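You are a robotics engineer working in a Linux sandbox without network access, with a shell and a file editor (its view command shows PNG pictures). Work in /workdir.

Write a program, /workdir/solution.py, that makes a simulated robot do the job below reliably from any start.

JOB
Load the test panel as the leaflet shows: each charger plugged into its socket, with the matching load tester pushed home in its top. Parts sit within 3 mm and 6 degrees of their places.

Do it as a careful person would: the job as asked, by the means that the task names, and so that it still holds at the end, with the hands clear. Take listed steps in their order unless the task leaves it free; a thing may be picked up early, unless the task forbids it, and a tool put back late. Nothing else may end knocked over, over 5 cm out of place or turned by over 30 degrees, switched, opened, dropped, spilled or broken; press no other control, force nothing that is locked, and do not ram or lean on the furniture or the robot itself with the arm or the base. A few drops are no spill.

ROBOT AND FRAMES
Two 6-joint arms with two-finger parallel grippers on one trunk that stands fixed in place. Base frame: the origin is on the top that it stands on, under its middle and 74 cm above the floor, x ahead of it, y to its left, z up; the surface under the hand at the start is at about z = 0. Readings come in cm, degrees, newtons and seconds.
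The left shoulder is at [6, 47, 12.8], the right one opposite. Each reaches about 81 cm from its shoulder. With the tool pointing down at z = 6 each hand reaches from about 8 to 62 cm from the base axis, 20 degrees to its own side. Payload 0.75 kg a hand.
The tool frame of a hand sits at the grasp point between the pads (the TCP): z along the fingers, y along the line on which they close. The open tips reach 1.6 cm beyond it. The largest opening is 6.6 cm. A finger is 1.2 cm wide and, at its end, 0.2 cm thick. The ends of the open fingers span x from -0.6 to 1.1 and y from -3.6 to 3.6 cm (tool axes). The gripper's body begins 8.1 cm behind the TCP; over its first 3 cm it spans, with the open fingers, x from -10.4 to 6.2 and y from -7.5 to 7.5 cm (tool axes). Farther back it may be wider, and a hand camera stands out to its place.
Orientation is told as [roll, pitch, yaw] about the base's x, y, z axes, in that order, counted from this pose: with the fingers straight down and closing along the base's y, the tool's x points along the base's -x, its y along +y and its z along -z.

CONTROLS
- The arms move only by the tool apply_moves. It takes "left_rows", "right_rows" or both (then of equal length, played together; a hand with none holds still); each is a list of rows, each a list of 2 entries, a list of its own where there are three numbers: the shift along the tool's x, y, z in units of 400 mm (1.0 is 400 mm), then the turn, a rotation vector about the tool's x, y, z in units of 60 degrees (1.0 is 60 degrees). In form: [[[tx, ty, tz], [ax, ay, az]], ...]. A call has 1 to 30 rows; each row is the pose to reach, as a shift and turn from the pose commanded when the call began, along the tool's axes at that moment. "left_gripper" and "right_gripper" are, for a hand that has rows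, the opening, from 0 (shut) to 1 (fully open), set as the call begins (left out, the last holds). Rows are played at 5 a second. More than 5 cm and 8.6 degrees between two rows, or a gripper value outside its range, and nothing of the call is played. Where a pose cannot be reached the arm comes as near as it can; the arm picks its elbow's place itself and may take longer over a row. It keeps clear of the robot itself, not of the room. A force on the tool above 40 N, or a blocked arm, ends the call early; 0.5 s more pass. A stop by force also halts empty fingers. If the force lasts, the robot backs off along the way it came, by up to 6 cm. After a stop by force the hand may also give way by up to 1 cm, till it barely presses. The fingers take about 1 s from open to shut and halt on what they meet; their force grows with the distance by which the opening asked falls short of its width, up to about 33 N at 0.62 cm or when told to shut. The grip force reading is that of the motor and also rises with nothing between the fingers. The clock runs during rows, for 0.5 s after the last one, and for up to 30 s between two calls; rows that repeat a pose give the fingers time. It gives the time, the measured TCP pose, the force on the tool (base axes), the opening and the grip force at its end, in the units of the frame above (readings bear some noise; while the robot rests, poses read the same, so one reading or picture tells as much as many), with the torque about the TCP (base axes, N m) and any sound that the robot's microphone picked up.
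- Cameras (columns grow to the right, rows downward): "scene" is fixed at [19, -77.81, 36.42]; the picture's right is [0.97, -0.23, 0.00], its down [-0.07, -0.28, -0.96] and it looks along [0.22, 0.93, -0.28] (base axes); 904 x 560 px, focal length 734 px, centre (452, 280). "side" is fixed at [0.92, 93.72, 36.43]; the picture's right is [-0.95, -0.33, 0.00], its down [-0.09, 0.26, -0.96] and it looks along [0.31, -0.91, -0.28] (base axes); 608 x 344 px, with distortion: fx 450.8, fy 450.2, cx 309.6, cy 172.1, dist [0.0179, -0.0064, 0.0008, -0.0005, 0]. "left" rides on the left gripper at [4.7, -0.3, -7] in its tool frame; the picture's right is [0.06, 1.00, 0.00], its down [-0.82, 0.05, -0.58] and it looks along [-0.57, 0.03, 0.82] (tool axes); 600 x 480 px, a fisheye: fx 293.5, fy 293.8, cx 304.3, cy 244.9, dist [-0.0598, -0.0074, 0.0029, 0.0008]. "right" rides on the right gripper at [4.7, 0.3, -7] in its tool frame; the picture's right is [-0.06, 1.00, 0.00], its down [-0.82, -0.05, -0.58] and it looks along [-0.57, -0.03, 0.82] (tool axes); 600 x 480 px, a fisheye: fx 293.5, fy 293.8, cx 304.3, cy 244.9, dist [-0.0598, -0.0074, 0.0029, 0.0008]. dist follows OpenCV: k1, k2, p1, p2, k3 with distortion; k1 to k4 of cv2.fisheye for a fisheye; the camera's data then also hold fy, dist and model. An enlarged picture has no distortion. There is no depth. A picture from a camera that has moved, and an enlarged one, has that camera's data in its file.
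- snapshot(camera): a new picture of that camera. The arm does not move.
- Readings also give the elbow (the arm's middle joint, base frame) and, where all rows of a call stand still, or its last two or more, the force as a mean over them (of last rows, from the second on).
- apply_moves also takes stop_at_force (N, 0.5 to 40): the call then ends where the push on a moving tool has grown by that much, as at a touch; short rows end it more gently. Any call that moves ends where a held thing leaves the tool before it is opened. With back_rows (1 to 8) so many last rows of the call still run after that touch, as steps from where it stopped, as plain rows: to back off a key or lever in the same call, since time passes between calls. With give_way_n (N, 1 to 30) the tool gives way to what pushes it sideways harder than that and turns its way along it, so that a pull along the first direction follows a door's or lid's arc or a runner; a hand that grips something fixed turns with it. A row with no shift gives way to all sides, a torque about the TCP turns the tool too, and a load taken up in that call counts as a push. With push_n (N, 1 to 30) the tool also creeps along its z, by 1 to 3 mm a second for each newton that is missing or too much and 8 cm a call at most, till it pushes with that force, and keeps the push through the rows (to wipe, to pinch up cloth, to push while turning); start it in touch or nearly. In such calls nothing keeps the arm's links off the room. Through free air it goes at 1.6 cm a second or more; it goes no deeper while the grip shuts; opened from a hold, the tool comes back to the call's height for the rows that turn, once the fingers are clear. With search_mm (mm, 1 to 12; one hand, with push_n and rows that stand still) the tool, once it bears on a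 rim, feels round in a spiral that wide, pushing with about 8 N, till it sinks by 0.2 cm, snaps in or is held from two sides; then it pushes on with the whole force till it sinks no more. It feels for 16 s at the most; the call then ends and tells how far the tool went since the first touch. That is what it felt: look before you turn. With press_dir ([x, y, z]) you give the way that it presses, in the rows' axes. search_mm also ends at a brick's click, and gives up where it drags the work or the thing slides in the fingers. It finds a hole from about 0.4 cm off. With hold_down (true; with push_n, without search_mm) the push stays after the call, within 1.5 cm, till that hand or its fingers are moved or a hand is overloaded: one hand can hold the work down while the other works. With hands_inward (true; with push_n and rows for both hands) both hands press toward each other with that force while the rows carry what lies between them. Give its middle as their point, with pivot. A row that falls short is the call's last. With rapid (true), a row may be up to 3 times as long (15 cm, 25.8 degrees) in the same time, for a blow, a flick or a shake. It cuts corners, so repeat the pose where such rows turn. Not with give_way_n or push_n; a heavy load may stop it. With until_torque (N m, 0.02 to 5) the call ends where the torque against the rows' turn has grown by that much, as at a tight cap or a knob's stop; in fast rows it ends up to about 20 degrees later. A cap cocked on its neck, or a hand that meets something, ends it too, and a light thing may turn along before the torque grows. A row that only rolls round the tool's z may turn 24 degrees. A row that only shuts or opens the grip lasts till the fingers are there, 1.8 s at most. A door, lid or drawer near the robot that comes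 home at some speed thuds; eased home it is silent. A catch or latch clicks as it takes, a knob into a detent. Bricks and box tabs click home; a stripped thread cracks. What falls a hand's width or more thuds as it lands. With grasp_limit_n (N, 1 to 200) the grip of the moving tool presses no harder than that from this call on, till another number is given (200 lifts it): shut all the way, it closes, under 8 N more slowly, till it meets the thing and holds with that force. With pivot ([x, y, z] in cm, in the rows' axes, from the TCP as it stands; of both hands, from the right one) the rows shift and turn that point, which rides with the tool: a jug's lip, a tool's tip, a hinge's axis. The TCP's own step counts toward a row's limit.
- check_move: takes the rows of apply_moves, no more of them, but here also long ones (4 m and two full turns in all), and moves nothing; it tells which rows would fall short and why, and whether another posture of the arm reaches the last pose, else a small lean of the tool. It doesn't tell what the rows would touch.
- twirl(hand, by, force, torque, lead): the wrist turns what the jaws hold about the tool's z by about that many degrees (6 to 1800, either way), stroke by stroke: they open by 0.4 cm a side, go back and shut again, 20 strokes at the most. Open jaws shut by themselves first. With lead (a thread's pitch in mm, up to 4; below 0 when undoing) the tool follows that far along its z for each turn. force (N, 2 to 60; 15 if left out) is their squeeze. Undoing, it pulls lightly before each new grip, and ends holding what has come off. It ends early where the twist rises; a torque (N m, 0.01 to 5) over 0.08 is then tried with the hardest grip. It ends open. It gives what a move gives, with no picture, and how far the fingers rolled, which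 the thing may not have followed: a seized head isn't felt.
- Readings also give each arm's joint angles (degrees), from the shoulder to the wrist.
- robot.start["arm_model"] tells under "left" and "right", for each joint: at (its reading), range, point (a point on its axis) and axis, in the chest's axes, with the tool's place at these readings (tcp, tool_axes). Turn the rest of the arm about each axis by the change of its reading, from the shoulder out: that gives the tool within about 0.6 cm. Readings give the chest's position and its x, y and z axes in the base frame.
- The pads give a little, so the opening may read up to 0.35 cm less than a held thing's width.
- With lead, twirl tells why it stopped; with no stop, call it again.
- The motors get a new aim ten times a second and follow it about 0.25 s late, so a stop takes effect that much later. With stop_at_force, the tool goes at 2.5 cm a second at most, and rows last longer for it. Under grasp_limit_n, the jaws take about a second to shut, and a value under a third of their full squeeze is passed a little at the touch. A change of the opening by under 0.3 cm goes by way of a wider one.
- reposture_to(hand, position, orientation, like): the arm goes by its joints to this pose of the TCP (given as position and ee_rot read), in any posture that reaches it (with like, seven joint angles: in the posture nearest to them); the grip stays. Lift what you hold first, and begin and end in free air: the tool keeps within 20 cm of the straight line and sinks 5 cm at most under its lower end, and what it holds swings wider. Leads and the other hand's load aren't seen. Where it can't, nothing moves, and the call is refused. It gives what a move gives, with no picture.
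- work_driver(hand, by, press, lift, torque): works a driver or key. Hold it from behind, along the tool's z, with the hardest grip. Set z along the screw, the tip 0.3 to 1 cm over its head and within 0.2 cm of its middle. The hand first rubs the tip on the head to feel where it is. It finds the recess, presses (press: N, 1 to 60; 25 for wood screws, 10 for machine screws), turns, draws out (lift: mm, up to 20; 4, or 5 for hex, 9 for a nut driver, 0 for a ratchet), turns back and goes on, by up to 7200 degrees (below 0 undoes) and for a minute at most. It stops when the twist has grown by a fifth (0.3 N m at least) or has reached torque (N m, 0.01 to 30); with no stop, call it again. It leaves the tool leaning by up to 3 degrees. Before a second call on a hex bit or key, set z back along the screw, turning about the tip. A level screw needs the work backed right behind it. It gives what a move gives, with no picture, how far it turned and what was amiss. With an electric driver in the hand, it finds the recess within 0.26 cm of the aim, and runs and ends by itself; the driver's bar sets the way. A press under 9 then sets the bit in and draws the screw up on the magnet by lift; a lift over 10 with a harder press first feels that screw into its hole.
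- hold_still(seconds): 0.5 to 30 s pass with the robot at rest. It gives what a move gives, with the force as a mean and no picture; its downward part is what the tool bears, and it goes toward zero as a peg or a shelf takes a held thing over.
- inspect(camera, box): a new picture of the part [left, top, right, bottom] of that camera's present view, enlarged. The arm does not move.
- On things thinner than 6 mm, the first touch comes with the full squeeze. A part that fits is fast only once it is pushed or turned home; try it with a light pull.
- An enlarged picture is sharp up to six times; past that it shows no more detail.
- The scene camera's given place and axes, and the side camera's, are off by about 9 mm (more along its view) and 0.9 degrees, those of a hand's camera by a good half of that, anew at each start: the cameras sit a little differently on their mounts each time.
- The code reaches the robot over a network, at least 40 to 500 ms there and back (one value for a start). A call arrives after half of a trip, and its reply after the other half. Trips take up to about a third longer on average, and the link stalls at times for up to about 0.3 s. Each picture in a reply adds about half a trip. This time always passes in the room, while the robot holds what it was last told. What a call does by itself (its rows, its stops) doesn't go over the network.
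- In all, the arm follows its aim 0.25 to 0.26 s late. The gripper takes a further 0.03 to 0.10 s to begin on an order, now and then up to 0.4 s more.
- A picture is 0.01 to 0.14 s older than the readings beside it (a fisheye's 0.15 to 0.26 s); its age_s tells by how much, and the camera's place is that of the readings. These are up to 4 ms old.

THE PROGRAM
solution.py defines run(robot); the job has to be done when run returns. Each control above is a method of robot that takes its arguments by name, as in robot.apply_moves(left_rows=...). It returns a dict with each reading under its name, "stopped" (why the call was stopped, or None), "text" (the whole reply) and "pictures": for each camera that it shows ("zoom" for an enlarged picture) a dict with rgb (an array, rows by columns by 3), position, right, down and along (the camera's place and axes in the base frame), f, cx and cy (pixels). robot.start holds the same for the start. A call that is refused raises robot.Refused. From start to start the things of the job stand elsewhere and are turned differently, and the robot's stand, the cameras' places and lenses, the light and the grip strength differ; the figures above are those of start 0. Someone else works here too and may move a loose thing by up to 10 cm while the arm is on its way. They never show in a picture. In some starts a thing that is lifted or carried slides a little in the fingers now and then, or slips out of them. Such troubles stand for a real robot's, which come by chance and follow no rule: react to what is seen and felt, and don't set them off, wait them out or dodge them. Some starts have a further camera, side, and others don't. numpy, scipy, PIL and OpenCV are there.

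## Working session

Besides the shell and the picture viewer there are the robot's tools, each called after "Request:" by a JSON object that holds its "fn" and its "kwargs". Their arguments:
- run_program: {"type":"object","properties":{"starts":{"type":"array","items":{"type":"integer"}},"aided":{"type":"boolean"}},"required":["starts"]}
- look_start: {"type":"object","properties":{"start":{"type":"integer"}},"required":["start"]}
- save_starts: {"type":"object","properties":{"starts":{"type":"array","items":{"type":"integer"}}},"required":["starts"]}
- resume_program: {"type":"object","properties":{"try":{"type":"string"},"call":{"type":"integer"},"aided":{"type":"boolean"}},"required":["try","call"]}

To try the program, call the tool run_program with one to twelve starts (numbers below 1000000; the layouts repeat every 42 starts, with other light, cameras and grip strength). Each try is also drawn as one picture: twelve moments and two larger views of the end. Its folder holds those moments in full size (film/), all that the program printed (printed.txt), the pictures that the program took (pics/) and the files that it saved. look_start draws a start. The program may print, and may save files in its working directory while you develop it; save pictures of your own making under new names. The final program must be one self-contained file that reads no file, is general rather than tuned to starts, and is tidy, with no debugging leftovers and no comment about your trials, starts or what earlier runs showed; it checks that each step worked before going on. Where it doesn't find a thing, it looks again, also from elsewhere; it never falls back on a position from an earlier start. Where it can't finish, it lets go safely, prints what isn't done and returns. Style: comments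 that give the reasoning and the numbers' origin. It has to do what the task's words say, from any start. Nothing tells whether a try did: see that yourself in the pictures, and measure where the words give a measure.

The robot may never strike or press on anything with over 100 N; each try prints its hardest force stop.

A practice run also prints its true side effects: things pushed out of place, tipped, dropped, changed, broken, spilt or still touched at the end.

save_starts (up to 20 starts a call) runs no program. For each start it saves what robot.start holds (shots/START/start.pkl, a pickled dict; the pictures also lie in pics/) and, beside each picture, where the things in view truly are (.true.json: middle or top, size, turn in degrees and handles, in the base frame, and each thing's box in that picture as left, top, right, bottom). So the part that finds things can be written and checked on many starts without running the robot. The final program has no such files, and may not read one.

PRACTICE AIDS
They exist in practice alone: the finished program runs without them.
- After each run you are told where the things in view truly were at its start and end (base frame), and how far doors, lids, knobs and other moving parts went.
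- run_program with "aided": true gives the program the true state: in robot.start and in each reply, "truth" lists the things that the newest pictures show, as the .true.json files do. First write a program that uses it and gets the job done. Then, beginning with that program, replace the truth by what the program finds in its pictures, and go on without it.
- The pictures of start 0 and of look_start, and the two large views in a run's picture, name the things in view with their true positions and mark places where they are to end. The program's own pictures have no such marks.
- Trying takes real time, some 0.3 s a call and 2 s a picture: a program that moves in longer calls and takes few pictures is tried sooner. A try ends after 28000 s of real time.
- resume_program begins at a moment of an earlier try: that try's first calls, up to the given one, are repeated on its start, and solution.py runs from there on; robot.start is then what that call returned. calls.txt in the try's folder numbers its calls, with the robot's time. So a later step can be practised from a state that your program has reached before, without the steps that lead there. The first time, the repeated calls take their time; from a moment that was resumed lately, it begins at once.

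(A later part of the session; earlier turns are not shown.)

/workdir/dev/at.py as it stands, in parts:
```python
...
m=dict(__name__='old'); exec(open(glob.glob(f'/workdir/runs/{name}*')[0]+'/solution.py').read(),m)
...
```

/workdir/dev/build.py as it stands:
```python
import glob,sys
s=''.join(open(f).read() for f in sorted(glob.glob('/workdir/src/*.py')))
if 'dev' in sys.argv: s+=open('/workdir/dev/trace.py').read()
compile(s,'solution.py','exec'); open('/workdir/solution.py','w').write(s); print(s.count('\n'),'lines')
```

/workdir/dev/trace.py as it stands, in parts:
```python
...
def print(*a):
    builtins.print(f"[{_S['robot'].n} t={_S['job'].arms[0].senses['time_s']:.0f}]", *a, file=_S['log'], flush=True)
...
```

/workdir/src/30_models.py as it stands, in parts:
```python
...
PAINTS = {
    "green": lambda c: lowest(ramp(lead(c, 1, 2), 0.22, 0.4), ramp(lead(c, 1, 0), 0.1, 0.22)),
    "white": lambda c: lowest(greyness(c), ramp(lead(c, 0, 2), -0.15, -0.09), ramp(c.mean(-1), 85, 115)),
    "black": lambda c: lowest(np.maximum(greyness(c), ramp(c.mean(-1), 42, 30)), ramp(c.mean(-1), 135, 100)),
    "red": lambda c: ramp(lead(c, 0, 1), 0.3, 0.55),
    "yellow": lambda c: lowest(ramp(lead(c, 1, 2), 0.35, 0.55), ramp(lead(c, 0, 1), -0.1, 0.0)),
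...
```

```bash
cd /workdir; cat dev/trace.py; echo ------; cat dev/at.py; echo ------; cat dev/mkexp.py; echo -----; cat dev/brief.sh; echo ----; cat dev/harness.py; nproc; ls runs | head -200 | tr '\n' ' '
```

```text
# ---- development tracing
import builtins, os, pickle, sys, time
sys.path.insert(0, '/workdir/dev')
from harness import Tape
cv2.setNumThreads(1)
np.set_printoptions(precision=2, suppress=True, linewidth=170)
_S = {}
def print(*a):
    builtins.print(f"[{_S['robot'].n} t={_S['job'].arms[0].senses['time_s']:.0f}]", *a, file=_S['log'], flush=True)
def _wrap(cls, name):
    def deco(after):
        old = getattr(cls, name)
        def new(*a, **k): return after(old, *a, **k)
        setattr(cls, name, new)
    return deco
def _true(p, frame):
    tr = [t for e in _S['robot'].seen[-4:] for t in (e[2].get('truth') or [] if isinstance(e[2], dict) else [])]
    mid = apply(frame, -p.model.stem / 2 * Z); tr = [np.array(t['centre']) for t in tr[::-1] if t.get('name', '').startswith(p.model.colour) and 'centre' in t]
    return '' if not tr else f"TRUE {(min(tr, key=lambda t: round(norm(t - mid) / 2)) - mid)}"
_fits = []
_fit = fit
def fit(*a, **k):
    r = _fit(*a, **k); _fits.append(r); del _fits[:-60]
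    if len(_fits) == 2: _S['first'] = r.support
    return r
_sil = silhouette
def silhouette(*a):
    r = _S['sil'] = _sil(*a); return r
@_wrap(Scout, 'find_parts')
def _(old, s, w):
    r = old(s, w); print('parts', r, round(s.calibration.misfit), [f"{p.model.colour[:3]}{p.place.round(1)}" for p in s.bench.parts if p.socket is None and (p.model.kind == 'charger' or abs(p.place[2] - 4.2) > .4)]); return r
@_wrap(Scout, 'look_closely')
def _(old, s, p):
    n = _S['robot'].n; r = old(s, p); print(' close', p, r.frame[:3, 3], 'z', r.frame[:3, 2], 'moved', np.array(misfit(r.frame, p.frame)), f'merit {r.merit:.2f} lead {r.lead:.1f} from {n}'); return r
@_wrap(Scout, 'glance')
def _(old, s, a, p):
    r = old(s, a, p); f = _fits[-1]; print(' glance', f'sup {f.support:.2f} n {f.count} cover', _S['sil'], f.frame[:3, 3] - p.place, f'{apart(f.frame, p.frame)[1]:.1f}', 'NONE' if r is None else ''); return r
@_wrap(Planner, 'plan')
def _(old, s, p, seat):
    c, d = old(s, p, seat)
    if c: print('PLAN', p, c.arm.hand, 'seat' if d else 'rest', c.goal[:3, 3].round(1), f'cost {c.cost:.1f} w {c.width:.1f} tilt {angle_between(c.tool(0)[:3, 2], -Z):.0f}>{angle_between(c.tool(-1)[:3, 2], -Z):.0f} cam {"under" if c.tool(-1)[2, 0] < 0 else "top"} skew {c.sites[0].variant(c.index)}')
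    return c, d
@_wrap(Handler, 'pick')
def _(old, s, p, c):
    old(s, p, c); print(' picked gap', c.arm.gap, 'off', c.arm.hold[:3, 3] - inverse(c.grasp)[:3, 3])
@_wrap(Handler, 'see_load')
def _(old, s, a):
    h = a.hold; _fits.clear(); n = _S['robot'].n; r = old(s, a); f = min(_fits, key=lambda f: sum(apart(f.frame, a.load))); d = to_twist(shift(*-PAD) @ a.hold @ inverse(h) @ shift(*PAD))
    print(' load', f'sup {_S['first']:.2f}/{f.support:.2f} n {f.count}', d[:3], d[3:].round(1), '' if _S['robot'].n == n + 1 else f'SIDE from {n}', _true(a.part, a.load)); return r
@_wrap(Handler, 'push')
def _(old, s, a, force, rows=10, **o):
    seat = _S['job'].seat_in_work
    def off(): T = a.load if a.part else a.tool @ shift(*FINGERTIP + 2.5 * Z) @ pose(HAND_DOWN); G = min(seat @ HALF_TURNS, key=lambda g: apart(g, T)[1]); return np.r_[T[:3, 3] - G[:3, 3]], Rotation.from_matrix(T[:3, :3] @ G[:3, :3].T).as_rotvec(degrees=True).round(1)
    b = off(); t = a.senses['time_s']; old(s, a, force, rows, **o); r = a.snapped
    print(' PUSH', force, o.get('search_mm', 'plain' if a.part else 'thumb'), 'SNAP' if r else 'no', 'from', *b, 'to', *off(), f"{a.senses['time_s'] - t:.0f}s"); return r
@_wrap(Arm, 'slide')
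def _(old, a, target, tolerance=np.inf, **o):
    n = _S['robot'].n; r = old(a, target, tolerance, **o); k = _S['robot'].n - n
    if r > 0.45 and tolerance < 1 or k > 2: print(f'  slide miss {r:.2f} after {k}', a.tool[:3, 3] - target[:3, 3], a.reading('force'))
    return r
@_wrap(Arm, 'play')
def _(old, a, aims, **o):
    r = old(a, aims, **o)
    if r and 'sank and' not in r: print('  stop:', r[:150])
    if a.senses['text'].count('heard') and 'push_n' not in o: print('  heard', a.senses.get('heard'))
    return r
def run(robot):
    _S['log'] = open('log.txt', 'w'); robot = _S['robot'] = robot if isinstance(robot, Tape) else Tape(robot)
    job = _S['job'] = Job(robot)
    try:
        job.work(); job.finish()
    except Exception:
        import traceback; print(traceback.format_exc())
    print('cpu', round(time.process_time()), 'panel', job.bench.calibration.values[-3:])
------
# at.py RUN CALL "code": replay a tape with its own code up to a call, then run code in its namespace
import sys,glob,numpy as np
sys.path.insert(0,'/workdir/dev')
from harness import Tape
name,upto=sys.argv[1],int(sys.argv[2])
class Done(BaseException): pass
class T(Tape):
    def __getattr__(s,n):
        call=Tape.__getattr__(s,n)
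        def c(**kw):
            if s.n==upto: raise Done()
            return call(**kw)
        return c
m=dict(__name__='old'); exec(open(glob.glob(f'/workdir/runs/{name}*')[0]+'/solution.py').read(),m)
m['_S']['log']=open('/dev/null','w'); robot=m['_S']['robot']=T(None,name,out=None); job=m['job']=m['_S']['job']=m['Job'](robot)
try: job.work()
except Done: pass
m['_S']['log']=sys.stdout; m['robot']=robot; m['print']=print
exec(sys.argv[3],m)
------
# mkexp.py SOURCE UPTO FILE : the source run's own code replays its tape, then the experiment goes on live
import sys
src,upto,f=sys.argv[1:4]
s=open(f'/workdir/runs/{src}/solution.py').read()
s+=f'''
class _Done(BaseException): pass
class _Tape(Tape):
    def __getattr__(s,name):
        call=Tape.__getattr__(s,name)
        def c(**kw):
            if s.n=={upto} and not _S.get('live'): _S['live']=True; raise _Done()
            return call(**kw)
        return c
def run(robot):
    _S['log']=open('/dev/null','w'); robot=_S['robot']=_Tape(robot,'{src}',{upto}); job=_S['job']=Job(robot)
    try: job.work()
    except _Done: pass
    _S['log']=sys.stdout
    experiment(job)
'''+open(f).read()
open('/workdir/solution.py','w').write(s)
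-----
# only the lines where something happened, each cut short
python3 /workdir/dev/sum.py $1 | sed -E 's/ \| miss [0-9./]*//g; s/ \| close! [a-z]+ +[0-9.]+ [0-9.]+ m0\.[0-3][0-9] l[-0-9.]+//g; s/ \| [0-9]+ side [0-9./]+ 0\.[0-3][0-9]? [0-4]\.[0-9]//g; s/ \| glance 0\.[345][0-9]( \||$)/\1/g; s/ \| 4:no [-0-9.]+ [0-9]+s \| plain:S [-0-9.]+ [0-9]+s/ | 2nd/; s/Setback: (the )?/!/g; s/ \| [0-9]+ heard thud[a-z, ]*//; s/ \| [0-9]+ !dropped//; s/ \| [0-9]+ stop: stopped in row [0-9]+ \([a-z ]+\): / | /g; s/; the commanded pose[^|]*//g' | grep -vE '^[0-9]+ ... . . (rest|seat) [^|]*(\| 4:S [^|]*)?$|^[0-9]+ parts True|^$' | cut -c1-${2:-330} | uniq | head -${3:-70}
----
# records every call so that a try can be replayed offline or resumed
import pickle,zlib,os,json,glob
class Tape:
    def __init__(s,robot=None,source=None,upto=0,out='tape.pkl'):
        s.robot=robot; s.seen=[]; s.n=0; s.old=[]; s.upto=upto
        if source:
            with open((glob.glob(f'/workdir/runs/{source}')+glob.glob(f'/workdir/runs/{source}*'))[0]+'/tape.pkl','rb') as f:
                while True:
                    try: s.old.append(pickle.load(f))
                    except Exception: break
        s.f=open(out,'wb') if out else None
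        s.start=s.old[0][2] if source else robot.start
        s.Refused=robot.Refused if robot else type('Refused',(Exception,),{})
        s.put(('start',{},s.start))
    def put(s,e):
        if s.f: pickle.dump(e,s.f); s.f.flush()
        s.seen.append((e[0],e[1],{"truth":e[2].get("truth")} if isinstance(e[2],dict) else e[2]))
    def __getattr__(s,name):
        def call(**kw):
            s.n+=1
            if s.old and (s.n<=s.upto or s.robot is None):
                if s.n>=len(s.old): raise SystemExit('end of tape')
                e=s.old[s.n]
                if e[0]!=name: raise SystemExit(f'tape diverged at {s.n}: {e[0]} vs {name}')
            else:
                try: e=(name,kw,getattr(s.robot,name)(**kw))
                except s.Refused as x: e=(name,kw,str(x))
            s.put(e)
            if isinstance(e[2],str): raise s.Refused(e[2])
            return e[2]
        return call
def read_tape(name): return Tape(None,name,out=None).old
2
002_start1 005_start1 006_start0 007_start0 008_start0 008_start14 008_start8 009_start7 010_start7 010_start8 011_start49 012_start49 013_start49 014_start49 015_start6 015_start9 016_start0 016_start1 016_start11 016_start18 016_start2 016_start21 016_start30 016_start35 016_start38 016_start40 016_start41 016_start9 017_start0 017_start8 018_start0 019_start19 019_start27 019_start42 019_start82 020_start100 020_start101 020_start109 020_start114 020_start90 020_start95 020_start98 020_start99 021_start98 022_start98 023_start98 024_start98 025_start98 026_start98 027_start98 028_start98 029_start132 029_start137 029_start142 029_start143 030_start137 031_start132 032_start128 032_start149 032_start157 032_start159 033_start135 033_start147 033_start161 033_start162 034_start177 034_start182 034_start189 034_start204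 035_start182 035_start213 035_start218 035_start224 036_start256 036_start257 036_start262 036_start264 037_start265 037_start272 037_start274 037_start276 038_start224 038_start256 039_start135 039_start177 039_start189 039_start204 040_start224 041_start278 041_start280 041_start281 041_start284 042_start286 042_start289 042_start291 042_start303 043_start315 043_start330 043_start337 043_start361 044_start286 044_start303 045_start303 046_start303 047_start303 048_start352382 048_start40756 048_start494262 048_start641651 048_start730311 048_start858102 048_start898181 048_start951055 049_start352382 049_start40756 049_start494262 049_start641651 049_start730311 049_start858102 049_start898181 049_start951055 050_start730311 051_start730311 052_start216705 052_start343578 052_start72221 052_start893989 053_start156648 053_start340193 053_start512515 053_start646413 054_start141203 054_start524870 054_start749194 054_start790701 055_start622667 055_start623406 055_start641683 055_start771206 056_start254941 056_start262198 056_start699741 056_start809250 057_start655582 057_start705351 057_start845802 057_start867683 058_start130378 058_start257048 058_start418374 058_start615437 
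```

```bash
cd /workdir; cat src/40_arms.py src/50_motion.py
```

```text
# ---------------------------------------------------------------- the arms

# Link lengths as robot.start["arm_model"] gives them: the elbow lies 30 cm up and 6 cm forward of
# the shoulder, the forearm is 30 cm long, and the three wrist axes meet 20 cm behind the TCP.
UPPER_ARM, FOREARM, WRIST = np.array([6.0, 0, 30.0]), 30.0, 20.0
HAND_DOWN = np.diag([-1.0, 1.0, -1.0])
FLANGE = turn(-90 * Y) @ HAND_DOWN
# The joints' ranges less a reserve for sag. The elbow stays bent and the wrist bent one way, which
# keeps the arm off its singular postures and gives each pose exactly one set of joint angles.
JOINT_LOW = np.array([-150, -95, 24, -165, 14, -168])
JOINT_HIGH = np.array([150, 66, 168, 165, 121, 168])
OPEN = 6.6

# The gripper behind the fingers, measured in side views: rail, hand camera, the unused camera
# housing on the other side, motor and wrist.
HAND_SOLIDS = [box((-2.7, -7.5, -10.8), (2.7, 7.5, -8.1)),
               box((2.7, -1.3, -9.9), (6.3, 1.3, -6.9)),
               Solid([(x, y, z) for y in (-2.6, 2.6) for x, z in
                      ((-10.5, -10.4), (-11.9, -12.9), (-7.6, -14.8), (-3.5, -14.0), (-3.5, -12.0))]),
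               box((-4.0, -2.6, -14.5), (2.4, 2.6, -9.3)),
               box((-3.3, -3.3, -22.5), (3.3, 3.3, -14.5))]


def surface_points(solid, spacing):
    """Points spread over a solid's surface."""
    points = []
    for a, b, c in solid.points[ConvexHull(solid.points).simplices]:
        count = int(max(norm(a - b), norm(b - c), norm(c - a)) / spacing * 2) + 1
        points += [a + (b - a) * i / count + (c - a) * j / count
                   for i in range(count + 1) for j in range(count + 1 - i)]
    points = np.array(points)
    _, first = np.unique(np.floor(points / spacing), axis=0, return_index=True)
    return np.unique(np.concatenate([solid.points, points[first]]), axis=0)


HAND_POINTS = np.concatenate(list(map(surface_points, HAND_SOLIDS, (1.5, 1.3, 1.5, 2.5, 2.5))))
FINGER_POINTS = np.concatenate(list(map(surface_points, FINGER_SOLIDS[1], (0.8, 1.4))))


def finger_points(gap):
    points = FINGER_POINTS + gap / 2 * Y
    return np.concatenate([points, points * (1, -1, 1)])


def gripper_solids(tool, gap):
    return finger_solids(tool, gap) + [solid.at(tool) for solid in HAND_SOLIDS]


class Chain:
    """Closed-form kinematics of one arm: as its readings have it, or on its calibrated foot."""

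    def __init__(self, start, hand, calibration=None):
        model = start["arm_model"][hand]
        self.hand, self.calibration = hand, calibration
        self.shoulder = np.add(model["point"][1], start["chest position"])
        self.sense = np.sign(model["axis"][0][2])  # the arms' turning joints are mirrored

    def base(self):
        return moved(self.calibration.foot(self.hand) if self.calibration else pose(), self.shoulder)

    def links(self, joints):
        """The elbow's place, the wrist's place and the tool's pose."""
        q = np.moveaxis(joints, -1, 0)[..., None]
        base = self.base()
        axes = base[..., :3, :3] @ turn(self.sense * q[0] * Z) @ turn(q[1] * Y)
        elbow = base[..., :3, 3] + axes @ UPPER_ARM
        axes = axes @ turn((q[2] - 90) * Y)
        wrist = elbow + FOREARM * axes[..., 0]
        axes = axes @ turn(self.sense * q[3] * X) @ turn(q[4] * Y) @ turn(self.sense * q[5] * X) @ FLANGE
        return elbow, wrist, pose(axes, wrist + WRIST * axes[..., 2])

    def forward(self, joints):
        return self.links(joints)[2]

    def solve(self, tools):
        """Joint angles for a pose or a stack of poses; beyond its reach the arm is taken as straight."""
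        tools = inverse(self.base()) @ tools
        wrist = tools[..., :3, 3] - WRIST * tools[..., :3, 2]
        upper, crook, span = norm(UPPER_ARM), np.arctan2(UPPER_ARM[0], UPPER_ARM[2]), norm(wrist)
        swing = np.arctan2(wrist[..., 1], wrist[..., 0])
        at_shoulder = np.arccos(np.clip((upper ** 2 + span ** 2 - FOREARM ** 2) / (2 * upper * span), -1, 1))
        at_elbow = np.arccos(np.clip((upper ** 2 + FOREARM ** 2 - span ** 2) / (2 * upper * FOREARM), -1, 1))
        lean = np.arctan2(norm(wrist[..., :2]), wrist[..., 2]) - at_shoulder - crook
        bend = np.pi - at_elbow + crook
        dip = lean + bend - np.pi / 2
        ahead = np.stack([np.cos(swing) * np.cos(dip), np.sin(swing) * np.cos(dip), -np.sin(dip)], -1)
        side = np.stack([-np.sin(swing), np.cos(swing), 0 * swing], -1)
        m = np.stack([ahead, side, np.cross(ahead, side)], -2) @ tools[..., :3, :3] @ FLANGE.T
        return np.degrees(np.stack([self.sense * swing, lean, bend,
                                    self.sense * np.arctan2(m[..., 1, 0], -m[..., 2, 0]),
                                    np.arccos(np.clip(m[..., 0, 0], -1, 1)),
                                    self.sense * np.arctan2(m[..., 0, 1], m[..., 0, 2])], -1))


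class Calibration:
    """A least-squares estimate of how the arms and their cameras are off.

    The arms' true poses differ from their readings by a steady offset in each joint and in each arm's
    foot, and each hand camera sits a little off its mount. Every picture of the panel tells about all
    this and about the panel's place; a handful from different postures bring the model to about 1 mm.
    """

    # For each arm six joint offsets, its camera's twist and its foot's twist, then the panel's x, y and yaw.
    SPREAD = np.array(2 * ([1.2, 0.6, 0.6, 3.0, 2.0, 2.5] + [0.5] * 6 + [0.35, 0.35, 0.15, 0.3, 0.3, 0.01])
                      + [100, 100, 30])

    def __init__(self):
        self.values, self.knows_panel = np.zeros(len(self.SPREAD)), False
        self.sightings, self.misfit = [], 0.0

    def offsets(self, hand):
        return self.values[..., 18 * HANDS.index(hand):][..., :6]

    def mount(self, hand):
        return from_twist(self.values[..., 18 * HANDS.index(hand):][..., 6:12])

    def foot(self, hand):
        return from_twist(self.values[..., 18 * HANDS.index(hand):][..., 12:18])

    def panel(self):
        return pose(turn(self.values[..., -1:] * Z), self.values[..., -3:] * (1, 1, 0) + PANEL_HEIGHT * Z)

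    def add(self, miss, noise):
        """Take in a sighting, unless it is at odds with the rest; miss() is its disagreement with the values."""
        sightings = self.sightings + [(miss, np.linalg.inv(np.linalg.cholesky(noise)))]
        before = values = self.values
        for _ in range(3):
            self.values = values + 0.01 * np.eye(len(values) + 1, len(values), -1)  # as they are, and each one nudged
            errors = np.hstack([self.values / self.SPREAD] + [miss() @ scale.T for miss, scale in sightings])
            values = values - np.linalg.lstsq((errors[1:] - errors[0]).T / 0.01, errors[0], rcond=None)[0]
        misfit = errors[0] @ errors[0]
        if misfit > self.misfit + 60:  # ten times what six good numbers add
            self.values = before
            return False
        self.values, self.sightings, self.misfit = values, sightings, misfit
        return True


# ---------------------------------------------------------------- moving among things

class Setback(Exception):
    """A step did not go as planned; the robot takes a new look and tries again."""


class NoWay(Setback):
    """An arm has stayed where it was, for want of a clear way."""


class Part:
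    """A charger or a tester, where it was last seen, and the socket at which it is seated, if any."""

    def __init__(self, model, frame):
        self.model, self.frame, self.socket = model, frame, None
        self.snapped, self.pushes, self.failures = False, 0, 0
        self.rests = []  # the poses in which it has been laid down

    def __str__(self):
        return f"{self.model.colour} {self.model.kind}"

    @property
    def place(self):
        return self.frame[:3, 3]

    def solids(self):
        return [piece.at(self.frame) for piece in self.model.pieces]


class Bench:
    """What is known to stand on the bench."""

    # Until the things are found, all room counts as taken up to the leaflet's height, and from a little
    # beyond where the hands start.
    UNSEEN = 27.0

    def __init__(self, calibration, shoulders):
        self.calibration, self.floor = calibration, self.UNSEEN
        self.furniture, self.leaflet, self.parts = {"wall": box((58, -150, 0), (150, 150, 150))}, None, []
        # The trunk's foot with its post, which leans back, and each arm's plate, turret, shoulder and rear box.
        self.robot = [column((0, 0), 5.6, 6), column((0, 0), 4, 14), bar(12 * Z, 62 * Z - 27 * X, 3)]
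        for x, y, _ in shoulders:
            self.robot += [column((x, y), 10, 1.2), column((x, y), 6.6, 8), column((x, y), 5, 16),
                           box((x - 21, y - 7, 0), (x, y + 7, 6.5))]

    def panel_solid(self):
        return box(np.r_[-PANEL_HALF, -PANEL_HEIGHT], np.r_[PANEL_HALF, 0]).at(self.calibration.panel())

    def props(self, without=()):
        """What a part can rest on besides the bench itself, the panel first."""
        return ([self.panel_solid(), self.furniture["tray"], self.furniture["rack"]]
                + [part.solids()[0] for part in self.parts if part not in without])

    def solids(self, without=()):
        solids = self.robot + list(self.furniture.values())
        if self.calibration.knows_panel:
            solids.append(self.panel_solid())
        return solids + [solid for part in self.parts if part not in without for solid in part.solids()]


class Arm:
    """One arm. Its callers speak of true poses; it turns them into rows and works off the sag."""

    # About how far, in cm, a degree of each joint carries the hand.
    SWEEP = np.array([0.8, 0.8, 0.7, 0.35, 0.35, 0.22])
    # The fingers are known and placed better than the rest, so they may come this much closer to things.
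    FINGER_ALLOWANCE = 0.6
    # The arm trails its aim by a quarter of a second and cuts corners, hence this berth on longer ways.
    BERTH = 2.5
    # On its way the TCP keeps this high, so that it and its load pass over loose things wherever they lie.
    CRUISE = 12.0
    # Friction holds a joint till its aim has passed it by this much. These are the least values that the
    # readings show; the shoulder has more for each cm of reach, and sags by as much again.
    STICK, STICK_PER_CM = np.array([0.05, 0.45, 0.4, 0.05, 0.2, 0.1]), np.array([0, 0.011, 0, 0, 0, 0])
    # As check_move tells, the robot stops its hand 6.4 to 8 cm short of a box round the arm's foot.
    GUARD, GUARDED = 6.4, box((-4.8, -3, 0), (3.8, 3, 5.4))

    def __init__(self, robot, hand, bench, senses):
        self.robot, self.hand, self.bench, self.senses = robot, hand, bench, senses
        self.calibration = bench.calibration
        self.motors, self.chain = Chain(robot.start, hand), Chain(robot.start, hand, bench.calibration)
        self.side = np.sign(self.chain.shoulder[1])
        self.foot = self.GUARDED.at(shift(*self.chain.shoulder[:2], 0))
        self.wariness = 1.8  # the room it likes to keep from that guard; more once the guard has stopped it
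        self.reset_aim()
        self.nominal_eye = inverse(self.aim) @ Picture(robot.start["pictures"][hand]).frame
        self.part, self.hold = None, None  # what it holds, and that thing's pose in the tool's frame
        self.other, self.heard = None, ""
        self.gain = np.ones(3)  # takes out its camera's brightness and colour cast

    # -- what it reads

    def reading(self, name):
        return self.senses[f"{self.hand}_{name}"]

    def read_pose(self):
        angles = Rotation.from_euler("xyz", self.reading("ee_rot"), degrees=True)
        return pose(angles.as_matrix() @ HAND_DOWN, self.reading("position"))

    @property
    def gap(self):
        return self.reading("finger_gap")

    @property
    def eye(self):
        return self.nominal_eye @ self.calibration.mount(self.hand)

    def true_joints(self, read_pose):
        return self.motors.solve(read_pose) + self.calibration.offsets(self.hand)

    @property
    def joints(self):
        return self.true_joints(self.read_pose())

    @property
    def tool(self):
        return self.chain.forward(self.joints)

    @property
    def load(self):
        return self.tool @ self.hold

    @property
    def snapped(self):
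        """Whether a part was heard to snap home, and not to pop out again, since the fingers last shut."""
        return self.heard.rfind("snap") > self.heard.rfind("pop")

    @property
    def lag(self):
        """By how much each joint's aim lies beyond where sag and friction have left it."""
        return self.motors.solve(self.aim) - self.joints

    def reset_aim(self):
        self.aim = self.read_pose()  # the pose last commanded, in the readings' frame
        self.ways, self.lead = np.zeros(6), np.zeros(6)  # how each joint last turned, and its aim's lead for that

    # -- where it can go

    def reserve(self, joints):
        """How far the true joint angles keep from their limits."""
        read = joints - self.calibration.offsets(self.hand)
        return np.minimum(read - JOINT_LOW, JOINT_HIGH - read).min(-1)

    def solids(self):
        elbow, wrist, tool = self.chain.links(self.joints)
        return gripper_solids(tool, self.gap) + [bar(self.chain.shoulder, elbow, 3.5), bar(elbow, wrist, 3.2)]

    def foot_room(self, joints, gap):
        """For a stack of postures, how far the hand keeps from the robot's own guard, which goes by the readings."""
        tools = self.motors.forward(joints - self.calibration.offsets(self.hand))
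        points = apply(tools, np.concatenate([finger_points(gap), HAND_POINTS]))
        return least_clearance(points, [self.foot], self.GUARD + 6) - self.GUARD

    def room(self, joints, solids, gap, load=None, limit=5.0):
        """For a stack of postures, how far the arm and its load keep from the solids, the bench and itself."""
        elbow, wrist, tools = self.chain.links(joints)
        tips = apply(tools, finger_points(gap) if load is None else np.concatenate([finger_points(gap), load]))
        hand = apply(tools, HAND_POINTS)
        forearm = elbow[:, None] + np.linspace(0, 1, 11)[:, None] * (wrist - elbow)[:, None]
        upper, reach = unit(elbow - self.chain.shoulder)[:, None], hand - self.chain.shoulder
        least = norm(reach - upper * np.clip(dot(reach, upper), 0, 30)[..., None]).min(1) - 4.5
        for points, girth in ((tips, -self.FINGER_ALLOWANCE), (hand, 0), (forearm, 4)):
            gaps = np.minimum(least_clearance(points, solids, limit + girth), points[..., 2].min(1) - self.bench.floor)
            least = np.minimum(least, gaps - girth)
        least = np.minimum(least, self.foot_room(joints, gap))
        # A small thing's corner could slip between the hand's points, so corners are tried the other way round.
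        spikes = np.concatenate([solid.points for solid in solids])
        spikes = spikes[norm(spikes[:, None] - tools[::3, :3, 3]).min(1) < 30]
        if len(spikes):
            least = np.minimum(least, least_clearance(apply(inverse(tools), spikes), HAND_SOLIDS, limit))
        return least

    def raised(self, joints, rise, back=0.0):
        """The posture with the hand drawn back along its fingers and lifted, and pulled in if it must be."""
        tool = moved(self.chain.forward(joints) @ shift(0, 0, -back), rise * Z)
        wrist = apply(tool, -WRIST * Z) - self.chain.shoulder
        allowed = np.sqrt(max(58.0 ** 2 - wrist[2] ** 2, 1))
        tool = moved(tool, -unit(wrist * (1, 1, 0)) * max(norm(wrist[:2]) - allowed, 0))
        offsets = self.calibration.offsets(self.hand)
        return np.clip(self.chain.solve(tool), JOINT_LOW + offsets, JOINT_HIGH + offsets)

    def route(self, goal):
        """A clear way to the goal's joint angles, as closely spaced postures with the room round each.

        It is the shortest way through a few lifted and a few scattered postures; legs are tested only
        when a way needs them. Near its ends it may be as tight as the ends themselves are.
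        """
        solids = self.bench.solids(without=[self.part]) + self.other.solids()
        load = None if self.part is None else apply(self.hold, self.part.model.points)
        ends = np.array([self.joints, goal])
        end_room, end_places = self.room(ends, solids, self.gap, load), self.chain.forward(ends)[:, :3, 3]
        nodes = list(ends) + [self.raised(end, *lift) for end in ends
                              for lift in ((3, 0), (7, 0), (13, 0), (22, 0), (1, 6), (9, 9))]
        dice = np.random.default_rng(0)
        nodes += [self.raised(ends[0] + dice.random(6) * (goal - ends[0]) + dice.normal(0, 12, 6), dice.uniform(8, 30))
                  for _ in range(30)]
        nodes = np.array(nodes)
        lengths = norm((nodes[:, None] - nodes) * self.SWEEP) + 2
        legs = {}
        for _ in range(150):
            total, before = dijkstra(lengths, indices=0, return_predecessors=True)
            if np.isinf(total[1]):
                break
            way = [1]
            while way[0] != 0:
                way.insert(0, before[way[0]])
            for a, b in zip(way, way[1:]):
                if (a, b) not in legs:
                    postures = np.linspace(nodes[a], nodes[b], int(lengths[a, b] / 1.5) + 2)
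                    room = self.room(postures, solids, self.gap, load)
                    places = self.chain.forward(postures)[:, None, :3, 3]
                    away = norm(places - end_places)
                    needed = np.minimum((end_room - 0.25 + 0.3 * np.maximum(away - 6, 0)).min(1), self.BERTH)
                    height = np.minimum((end_places[:, 2] - 0.5 + 0.4 * np.maximum(away - 4, 0)).min(1), self.CRUISE)
                    if np.any(room < needed) or np.any(places[:, 0, 2] < height):
                        lengths[a, b] = np.inf
                        break
                    legs[a, b] = postures, room
            else:
                return [np.concatenate(pieces) for pieces in zip(*(legs[pair] for pair in zip(way, way[1:])))]
        raise NoWay(f"the {self.hand} arm finds no clear way")

    # -- moving

    def play(self, aims, **options):
        """Send commanded poses as rows. Returns why the robot stopped early, if it did."""
        for first in range(0, len(aims), 30):
            batch = aims[first:first + 30]
            twists = [to_twist(inverse(self.aim) @ aim) for aim in batch]
            rows = [[(twist[:3] / 40).tolist(), (twist[3:] / 60).tolist()] for twist in twists]
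            reply = self.robot.apply_moves(**{f"{self.hand}_rows": rows}, **options)
            self.senses.update(reply)
            self.heard += str(reply.get("heard", ""))
            self.aim = batch[-1]
            short = reply.get(f"{self.hand} hand out of reach, approached as far as the arm can")
            self.wariness = min(self.wariness + 0.7 * ("robot's body" in str(short)), 4.0)
            if reply["stopped"] or short or "push_n" in options:
                self.reset_aim()  # the robot has chosen a new aim near where it is
                return reply["stopped"] or short
        return None

    def follow(self, postures, pace, rest=0):
        """Go through closely spaced postures at a pace in cm a row.

        Each joint's aim leads it by what its friction takes, on top of whatever other lag is seen now.
        Rows are at most 4.5 cm and 7.5 degrees apart, a little inside what the robot takes.
        """
        ways = [self.ways]
        for step in np.diff(postures, axis=0):
            ways.append(np.where(np.abs(step) > 0.035, np.sign(step), ways[-1]))
        load = np.outer(norm((self.chain.links(postures)[1] - self.chain.shoulder)[:, :2]), self.STICK_PER_CM)
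        leads = ways * (self.STICK + load) - load
        leads[0] = self.lead
        path = postures + self.lag - self.lead + leads
        self.ways, self.lead = ways[-1], leads[-1]
        aims = self.motors.forward(path)
        distance, angle = apart(aims[1:], aims[:-1])
        pace = np.broadcast_to(pace, len(aims))[1:]
        clock = np.r_[0, np.cumsum(np.maximum(distance / pace, angle / np.minimum(7.5, 3.5 * pace)) + 1e-6)]
        ticks = np.linspace(0, clock[-1], int(clock[-1]) + 2)[1:]
        aims = list(self.motors.forward(np.column_stack([np.interp(ticks, clock, joint) for joint in path.T])))
        stopped = self.play(aims + aims[-1:] * rest)
        if stopped:
            raise Setback(f"the {self.hand} arm was stopped: {stopped}")

    def slide(self, target, tolerance=np.inf, pace=0.8):
        """Move the TCP in a straight line, and on while friction leaves it short. Returns by how much it misses."""
        for _ in range(3):
            self.follow(self.chain.solve(between(self.tool, target, np.linspace(0, 1, 8))), pace)
            miss = apart(self.tool, target)[0]
            if miss < tolerance:
                break
        return miss

    def travel(self, goal, rest=0):
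        """Go to a posture on a clear way, slowly where it is tight."""
        postures, room = self.route(goal)
        pace = np.clip(0.8 * ndimage.minimum_filter1d(room, 5), 0.8, 4.0 if self.part is None else 3.0)
        self.follow(postures, pace, rest)

    def park(self):
        """Wait high up by the own shoulder, out of the other arm's way."""
        goal = self.chain.solve(pose(HAND_DOWN, (27, 50 * self.side, 34)))
        if norm((goal - self.joints) * self.SWEEP) > 8:
            self.travel(goal)

    def grip(self, gap):
        self.play([self.aim] * 2, **{f"{self.hand}_gripper": min(float(gap) / OPEN, 1.0)})

    def wait(self, seconds):
        self.senses.update(self.robot.hold_still(seconds=seconds))

    # -- looking

    def vantage(self, target, direction, distance, roll=None, without=()):
        """A clear posture that sees the target from about that direction and distance, and how far off it is.

        The target is kept in the picture's upper half, where the fingers do not reach.
        """
        ahead = axes_from(direction, (0.1, 1, 0.05))
        directions = np.array([ahead @ turn(around * Z) @ turn(off * X) @ Z for off in (0, 10, 20, 32, 45)
                               for around in range(0, 360 if off else 1, 45)])
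        hiders = self.bench.solids(without) + (self.other.solids() if self.other.part else [])
        eyes = [(target + way * distance * factor, angle_between(way, direction) / 12 + 4 * abs(factor - 1))
                for way in directions for factor in (0.85, 1, 1.25, 1.6)]
        eyes = [(eye, miss) for eye, miss in eyes if not any(solid.hides(eye, target, -0.1) for solid in hiders)]
        if not eyes:
            return None, np.inf
        places, misses = map(np.array, zip(*eyes))
        rolls, lifts = np.meshgrid(np.arange(-165, 181, 30.0), (8.0, 22.0, 34.0))
        rolls, lifts = rolls.ravel(), lifts.ravel()
        cameras = pose(axes_from(target - places, (1, 0.01, -0.3)), places)[:, None] @ spin(Z, rolls) @ spin(X, -lifts)
        postures = self.chain.solve(cameras.reshape(-1, 4, 4) @ inverse(self.eye))
        misses = (misses[:, None] + np.abs(lifts - 22) / 20).ravel()
        costs = misses + norm((postures - self.joints) * self.SWEEP) / 60
        if roll is not None:
            costs += np.abs(postures[:, 5] - roll) / 40
        solids = self.bench.solids() + self.other.solids()
        order = np.argsort(costs)
        order = order[(self.reserve(postures) > 3)[order] & (self.chain.forward(postures)[order, 2, 3] > self.CRUISE)]
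        for first in range(0, min(len(order), 900), 60):
            batch = order[first:first + 60]
            clear = batch[self.room(postures[batch], solids, self.gap, limit=3.5) > 3]
            if len(clear):
                return postures[clear[0]], misses[clear[0]]
        return None, np.inf

    def look(self, at=None, width=None):
        """A picture from this hand: the whole view, or so many cm of it round a point."""
        if at is None:
            data = self.robot.snapshot(camera=self.hand)["pictures"][self.hand]
        else:
            view = Picture(self.robot.start["pictures"][self.hand], self.tool @ self.eye)
            half = np.clip(view.focal[0] * np.arctan(width / 2 / norm(at - view.eye)), 45, 200)
            middle = np.clip(view.project(at), half + 2, view.size - half - 2)
            data = self.robot.inspect(camera=self.hand, box=[int(v) for v in np.r_[middle - half, middle + half]])
            data = data["pictures"]["zoom"]
        return self.picture(data)

    def picture(self, data):
        picture = Picture(data)
        picture.read_tool = picture.frame @ inverse(self.nominal_eye)
        picture.arm, picture.gap, picture.others = self, self.gap, self.other.solids() + self.solids()[-2:]
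        picture.load = [] if self.part is None else [piece.at(self.hold) for piece in self.part.model.pieces]
        self.place(picture)
        return picture

    def place(self, picture):
        """Give a picture the camera pose and the colours that the calibration now implies."""
        picture.rgb = (picture.raw * self.gain).astype(np.float32)
        picture.tool = self.chain.forward(self.true_joints(picture.read_tool))
        picture.frame = picture.tool @ self.eye
        picture.blockers = finger_solids(picture.tool, picture.gap) + picture.others
        picture.blockers += [piece.at(picture.tool) for piece in picture.load]

    def find_mount(self, picture):
        """Calibrate the camera on its mount by where it sees its own fingers."""
        tool, camera = picture.tool, picture.frame
        picture.blockers = []
        found = max((fit([picture], FingersModel(picture.gap), tool @ shift(dx, dy, 0), camera,
                         [1, 1, 1, 2, 2, 2], [0.6, 0.3, 0.15, 0.08], prior=tool)
                     for dx in (-0.8, 0, 0.8) for dy in (-0.6, 0, 0.6)), key=lambda result: result.support)
        seen = inverse(found.frame) @ camera
        if found.support > 0.5:
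            self.calibration.add(lambda: to_twist(inverse(self.eye) @ seen),
                                 found.covariance + np.diag([0.03 ** 2] * 3 + [0.1 ** 2] * 3))
        self.place(picture)
        return found.support > 0.5

    def learn(self, picture, panel_fit, pivot):
        """Calibrate by a picture in which the panel was fitted about the given pivot."""
        seen, pivot = (inverse(picture.frame) @ frame for frame in (panel_fit.frame, pivot))
        read = self.motors.solve(picture.read_tool)

        def miss():
            camera = self.chain.forward(read + self.calibration.offsets(self.hand)) @ self.eye
            return to_twist(inverse(pivot) @ inverse(camera) @ self.calibration.panel() @ inverse(seen) @ pivot)
        # What the model leaves unexplained is about 0.07 cm and 0.15 degrees.
        noise = 2 * panel_fit.covariance + np.diag([0.08 ** 2] * 3 + [0.17 ** 2] * 3)
        return self.calibration.add(miss, noise)
```

```bash
cd /workdir; for f in runs/0[2-5]*/log.txt; do grep -H -A6 -E "PLAN white charger .* rest \[.* (6|7)\.[0-9]\]" $f | grep -E "PLAN white|close white" | head -4; done | cut -c1-210 | head -50; ls -la runs/*/tape.pkl | awk '{print $5/1e6, $9}' | tr '\n' ';'; df -h /workdir | tail -1; grep -l "is missing" runs/0[3-5]*/log.txt runs/05*/printed.txt
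```

```text
runs/020_start109/log.txt:[127 t=386] PLAN white charger left rest [23.9  9.   6.4] cost 6.8 w 4.4 tilt 30>30 cam under skew 0
runs/020_start109/log.txt-[149 t=448]  close white charger [23.96  9.09  6.36] z [-1. -0. -0.] moved [0.18 2.95] merit 0.64 lead 2.8 from 145
runs/020_start109/log.txt-[149 t=448] PLAN white charger left seat [32.9  9.   7.5] cost 2.4 w 4.4 tilt 72>18 cam top skew 0
runs/020_start109/log.txt:[221 t=675] PLAN white charger left rest [23.9  9.   6.4] cost 1.9 w 4.4 tilt 17>18 cam top skew 0
runs/020_start114/log.txt:[249 t=701] PLAN white charger left rest [18.4  3.9  6.4] cost 1.8 w 4.4 tilt 1>0 cam top skew 0
runs/020_start114/log.txt-[272 t=758]  close white charger [18.41  4.07  6.35] z [-0.71  0.7  -0.01] moved [0.13 0.96] merit 0.68 lead 3.6 from 268
runs/020_start114/log.txt-[272 t=758] PLAN white charger left seat [18.4 -4.1  7.5] cost 2.2 w 4.4 tilt 78>12 cam top skew 0
runs/020_start98/log.txt:[497 t=1392] PLAN white charger left rest [28.4  9.1  6.4] cost 2.9 w 5.0 tilt 0>1 cam top skew 0
runs/020_start98/log.txt-[518 t=1448]  close white charger [28.35  9.16  6.38] z [-1.    0.02  0.01] moved [0.15 1.11] merit 0.68 lead 3.1 from 514
runs/020_start98/log.txt-[518 t=1448] PLAN white charger left seat [28.4  1.1  7.5] cost 1.9 w 4.4 tilt 77>12 cam top skew 0
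runs/029_start137/log.txt:[184 t=479] PLAN white charger left rest [28.7  4.2  7.2] cost 2.6 w 5.0 tilt 0>0 cam top skew 0
runs/029_start137/log.txt-[206 t=530]  close white charger [28.82  4.24  7.12] z [-1.    0.01 -0.  ] moved [0.21 0.65] merit 0.62 lead 2.8 from 202
runs/029_start137/log.txt-[206 t=530] PLAN white charger left seat [28.8 -3.8  7.5] cost 1.6 w 2.8 tilt 60>30 cam under skew 0
runs/029_start143/log.txt:[191 t=458] PLAN white charger left rest [28.2 14.   6.4] cost 1.6 w 4.4 tilt 0>0 cam top skew 0
runs/029_start143/log.txt-[212 t=502]  close white charger [28.27 14.08  6.28] z [-1.    0.01 -0.  ] moved [0.07 0.58] merit 0.68 lead 3.3 from 208
runs/029_start143/log.txt-[212 t=502] PLAN white charger left seat [28.2  6.   7.5] cost 2.1 w 4.4 tilt 78>12 cam top skew 0
runs/032_start157/log.txt:[277 t=685] PLAN white charger left rest [28.1 14.2  6.4] cost 3.1 w 4.4 tilt 36>36 cam top skew 0
runs/032_start157/log.txt-[298 t=725]  close white charger [28.09 14.3   6.37] z [-1.    0.01  0.  ] moved [0.08 0.31] merit 0.70 lead 2.9 from 294
runs/032_start157/log.txt-[298 t=725] PLAN white charger left seat [28.1  6.2  7.5] cost 1.9 w 4.4 tilt 78>12 cam top skew 0
runs/032_start159/log.txt:[247 t=544] PLAN white charger left rest [28.2 14.1  6.4] cost 1.5 w 4.4 tilt 0>0 cam top skew 0
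runs/032_start159/log.txt-[272 t=590]  close white charger [28.21 14.    6.28] z [-1.    0.   -0.01] moved [0.11 0.72] merit 0.75 lead 3.1 from 268
runs/032_start159/log.txt-[272 t=590] PLAN white charger left seat [28.3  6.1  7.5] cost 2.1 w 4.4 tilt 78>12 cam top skew 0
runs/033_start147/log.txt:[354 t=873] PLAN white charger left rest [23.3  0.5  6.4] cost 1.6 w 4.4 tilt 0>0 cam top skew 0
runs/033_start147/log.txt-[380 t=931]  close white charger [23.27  0.53  6.32] z [-0.71  0.71 -0.01] moved [0.03 0.85] merit 0.68 lead 3.4 from 376
runs/033_start147/log.txt-[380 t=931] PLAN white charger left seat [23.3  0.5  7.5] cost 2.6 w 4.4 tilt 66>24 cam top skew 0
runs/033_start161/log.txt:[216 t=585] PLAN white charger left rest [22.5  3.8  6.4] cost 2.7 w 4.4 tilt 0>0 cam top skew 0
runs/033_start161/log.txt-[237 t=632]  close white charger [22.47  3.67  6.39] z [ 0.71  0.7  -0.02] moved [0.09 1.21] merit 0.67 lead 3.0 from 233
runs/033_start161/log.txt-[237 t=632] PLAN white charger left seat [22.5  3.8  7.5] cost 1.6 w 4.4 tilt 78>12 cam top skew 0
runs/033_start162/log.txt:[182 t=463] PLAN white charger left rest [22.2  3.9  6.4] cost 1.7 w 4.4 tilt 6>6 cam top skew 0
runs/033_start162/log.txt-[203 t=502]  close white charger [22.04  3.82  6.48] z [ 0.7   0.71 -0.01] moved [0.16 0.91] merit 0.65 lead 2.5 from 199
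runs/033_start162/log.txt-[203 t=502] PLAN white charger left seat [22.2  3.9  7.5] cost 1.5 w 4.4 tilt 78>12 cam top skew 0
runs/033_start162/log.txt:[323 t=794] PLAN white charger left rest [13.2  3.9  6.4] cost 1.5 w 4.4 tilt 0>0 cam top skew 0
runs/034_start182/log.txt:[425 t=1094] PLAN white charger left rest [28.4  9.1  6.4] cost 2.8 w 5.0 tilt 0>0 cam top skew 0
runs/034_start182/log.txt-[446 t=1140]  close white charger [28.3   9.24  6.36] z [-1.    0.01  0.01] moved [0.16 0.42] merit 0.69 lead 3.4 from 442
runs/034_start182/log.txt-[446 t=1140] PLAN white charger left seat [28.4  1.1  7.5] cost 1.9 w 4.4 tilt 78>12 cam top skew 0
runs/034_start204/log.txt:[214 t=612] PLAN white charger left rest [22.3  4.   6.4] cost 1.7 w 4.4 tilt 6>6 cam top skew 0
runs/034_start204/log.txt-[235 t=656]  close white charger [22.17  3.97  6.44] z [ 0.7   0.71 -0.01] moved [0.12 1.08] merit 0.60 lead 2.3 from 231
runs/034_start204/log.txt-[235 t=656] PLAN white charger left seat [22.3  4.   7.5] cost 1.7 w 4.4 tilt 78>12 cam top skew 0
runs/034_start204/log.txt:[430 t=1198] PLAN white charger left rest [13.2  4.   6.4] cost 1.5 w 4.4 tilt 0>0 cam top skew 0
runs/035_start182/log.txt:[202 t=490] PLAN white charger left rest [28.4  9.1  6.4] cost 3.0 w 5.0 tilt 0>0 cam under skew 0
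runs/035_start182/log.txt-[223 t=537]  close white charger [28.28  9.21  6.36] z [-1.    0.01 -0.  ] moved [0.15 0.8 ] merit 0.71 lead 3.2 from 219
runs/035_start182/log.txt-[223 t=537] PLAN white charger left seat [28.4  1.1  7.5] cost 1.9 w 4.4 tilt 78>12 cam top skew 0
runs/035_start213/log.txt:[185 t=475] PLAN white charger left rest [28.4  9.5  6.4] cost 1.7 w 4.4 tilt 6>6 cam top skew 0
runs/035_start213/log.txt-[206 t=516]  close white charger [28.33  9.47  6.33] z [-1.    0.01  0.01] moved [0.12 0.75] merit 0.70 lead 3.1 from 202
runs/035_start213/log.txt-[206 t=516] PLAN white charger left seat [28.5  1.5  7.5] cost 1.9 w 4.4 tilt 78>12 cam top skew 0
runs/035_start218/log.txt:[254 t=633] PLAN white charger left rest [28.2  8.8  6.4] cost 1.9 w 4.4 tilt 6>6 cam under skew 0
runs/035_start218/log.txt-[278 t=681]  close white charger [28.21  8.64  6.25] z [-1.    0.01  0.01] moved [0.2 0.5] merit 0.71 lead 3.6 from 274
runs/035_start218/log.txt-[278 t=681] PLAN white charger left seat [28.3  0.8  7.5] cost 2.1 w 4.4 tilt 78>12 cam top skew 0
runs/035_start224/log.txt:[206 t=519] PLAN white charger left rest [28.4  9.1  6.4] cost 2.8 w 5.0 tilt 0>0 cam under skew 0
runs/035_start224/log.txt-[231 t=574]  close white charger [28.3   9.4   6.34] z [-1.    0.01 -0.01] moved [0.18 1.04] merit 0.64 lead 2.9 from 223
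204.444 runs/040_start224/tape.pkl;146.736 runs/044_start286/tape.pkl;131.402 runs/044_start303/tape.pkl;132.592 runs/049_start40756/tape.pkl;114.569 runs/049_start494262/tape.pkl;122.603 runs/049_start730311/tape.pkl;135.033 runs/049_start898181/tape.pkl;135.279 runs/052_start216705/tape.pkl;128.048 runs/052_start343578/tape.pkl;152.649 runs/052_start72221/tape.pkl;131.746 runs/052_start893989/tape.pkl;/dev/vda        252G  6.8G   75G   9% /
runs/033_start135/log.txt
runs/057_start655582/printed.txt
```

```bash
cd /workdir; python3 dev/build.py dev; echo 'Job.PATIENCE = 11' >> solution.py
```

```text
2367 lines
```

Request:
{"fn": "run_program", "kwargs": {"starts": [655582], "aided": true}}

```text
start 655582: the program ran to its end; ended at 1354 s after 639 calls; force stops 0; side effects: none; picture: runs/059_start655582/film.png
truly, at the start (base frame, cm): white fast charger middle [44.0, 34.8, 1.4], turned -162.0 degrees; yellow load tester middle [35.6, -25.8, 3.8], turned -90.0 degrees; black fast charger middle [31.2, 49.6, 1.4], turned -58.0 degrees; red load tester middle [35.6, -15.2, 3.8], turned -90.0 degrees; green fast charger middle [42.9, 10.6, 1.4], turned -11.0 degrees; blue load tester middle [35.6, -20.5, 3.8], turned -90.0 degrees; green fast charger middle [42.1, 49.3, 1.4], turned 2.0 degrees; blue load tester middle [28.4, -20.5, 3.8], turned -90.0 degrees; white fast charger middle [5.9, 25.8, 1.4], turned -163.0 degrees; yellow load tester middle [28.4, -25.8, 3.8], turned -90.0 degrees; black fast charger middle [45.7, 19.9, 1.4], turned 59.0 degrees; red load tester middle [28.4, -15.2, 3.8], turned -90.0 degrees; leaflet middle [59.6, 12.4, 13.3], turned -90.0 degrees
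truly, at the end (base frame, cm): white fast charger middle [32.5, 14.0, 6.6], turned 90.0 degrees; yellow load tester middle [32.5, 14.0, 12.2], turned -90.0 degrees; black fast charger middle [32.5, 6.0, 6.6], turned 90.0 degrees; red load tester middle [23.5, -2.1, 12.2], turned -90.0 degrees; green fast charger middle [23.5, 14.0, 6.6], turned 90.0 degrees; blue load tester middle [32.5, -2.1, 12.2], turned -90.0 degrees; green fast charger middle [32.5, -2.0, 6.6], turned 90.0 degrees; blue load tester middle [23.5, 14.0, 12.2], turned -91.0 degrees; white fast charger middle [23.5, 6.0, 6.6], turned 90.0 degrees; yellow load tester middle [23.5, 5.9, 12.2], turned -90.0 degrees; black fast charger middle [23.5, -2.0, 6.6], turned 90.0 degrees; red load tester middle [32.5, 5.9, 12.2], turned 90.0 degrees
```

```bash
cd /workdir; grep -nE "white|parts|Setback" runs/059_start655582/log.txt | cut -c1-230
```

```text
1:[55 t=127] parts False 37 ['gre[41.8 48.   1.3]', 'gre[42.1  9.3  1.3]', 'bla[46.  19.   1.2]', 'bla[30.  48.7  1.3]', 'whi[43.2 35.3  1.5]']
2:[91 t=218] parts False 45 ['gre[41.8 48.   1.4]', 'gre[42.2  9.3  1.3]', 'bla[46.  19.1  1.3]', 'bla[30.1 48.7  1.3]', 'whi[43.3 35.3  1.4]']
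6:[99 t=254] Setback: the green charger is no longer where it was
8:[103 t=262] Setback: the green charger is not where it was
9:[134 t=339]  close white charger [-13.75 -16.13   2.16] z [ 0.09  0.98 -0.19] moved [ 3.8  52.76] merit 0.18 lead -4.2 from 130
10:[134 t=339] parts False 50 ['gre[50.8 45.9  1.3]', 'gre[42.2  9.3  1.3]', 'bla[46.  19.1  1.3]', 'bla[30.  48.7  1.4]', 'whi[43.3 35.3  1.5]']
11:[170 t=419] parts False 55 ['gre[50.8 45.9  1.3]', 'gre[42.2  9.3  1.3]', 'bla[46.  19.1  1.3]', 'bla[30.  48.8  1.4]', 'whi[43.3 35.3  1.4]']
31:[250 t=592]  close white charger [43.31 35.23  1.34] z [-0.32  0.95 -0.01] moved [0.1  1.13] merit 0.77 lead 3.1 from 246
32:[250 t=592] PLAN white charger left seat [32.  13.7  7.5] cost 7.2 w 4.4 tilt 30>60 cam under skew 0
62:[367 t=825] Setback: a charger is missing
63:[392 t=883] parts True 67 ['whi[ 5.2 26.6  1.5]']
64:[397 t=905]  close white charger [ 5.14 26.56  1.34] z [-0.31  0.95 -0.01] moved [0.13 1.11] merit 0.51 lead 3.5 from 392
65:[397 t=905] PLAN white charger left rest [22.9  5.8  6.4] cost 1.7 w 4.4 tilt 6>6 cam top skew 0
69:[418 t=941]  close white charger [22.85  5.75  6.36] z [-1.  0. -0.] moved [0.12 0.65] merit 0.49 lead 2.5 from 414
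70:[418 t=941] PLAN white charger left seat [22.9  5.8  7.5] cost 4.1 w 4.4 tilt 72>18 cam top skew 2
92:[499 t=1109] Setback: the red tester is not home yet
```

```bash
cd /workdir; cat > /tmp/q.py <<'E'
import pickle
print('gains',[a.gain for a in job.arms])
from PIL import Image
ims=[]
for n in (395,397,416,418):
    e=robot.old[n]; 
    if e[0]!='inspect': print(n,e[0]); continue
    raw=e[2]['pictures']['zoom']['rgb']; arm=[a for a in job.arms if a.hand==e[1]['camera']][0]
    rgb=(raw*arm.gain).astype(np.float32); w=PAINTS['white'](rgb)
    br=raw[raw.min(-1)>235]; print(n,arm.hand,'bright',len(br),np.median(br,0),'balanced',np.median(br,0)*arm.gain,'white',PAINTS['white'](np.median(br,0)*arm.gain))
    ims.append(np.vstack([cv2.resize(raw,(330,330)),cv2.resize(np.dstack([w*255]*3).astype(np.uint8),(330,330))]))
Image.fromarray(np.hstack(ims)).save('/tmp/m.png')
E
time python3 dev/at.py 059_start655582 30 "$(cat /tmp/q.py)"
```

```text
gains [array([0.82, 0.75, 0.72]), array([0.96, 0.87, 0.83])]
395 left bright 17774 [255. 255. 255.] balanced [208.65 191.3  184.42] white 0.4211369656950928
397 left bright 14794 [255. 255. 255.] balanced [208.65 191.3  184.42] white 0.4211369656950928
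416 left bright 17671 [243. 255. 255.] balanced [198.83 191.3  184.42] white 0.9901370936745936
418 left bright 18852 [251. 255. 255.] balanced [205.38 191.3  184.42] white 0.6079405169579531
real	0m3.756s
user	0m3.549s
sys	0m0.325s
```

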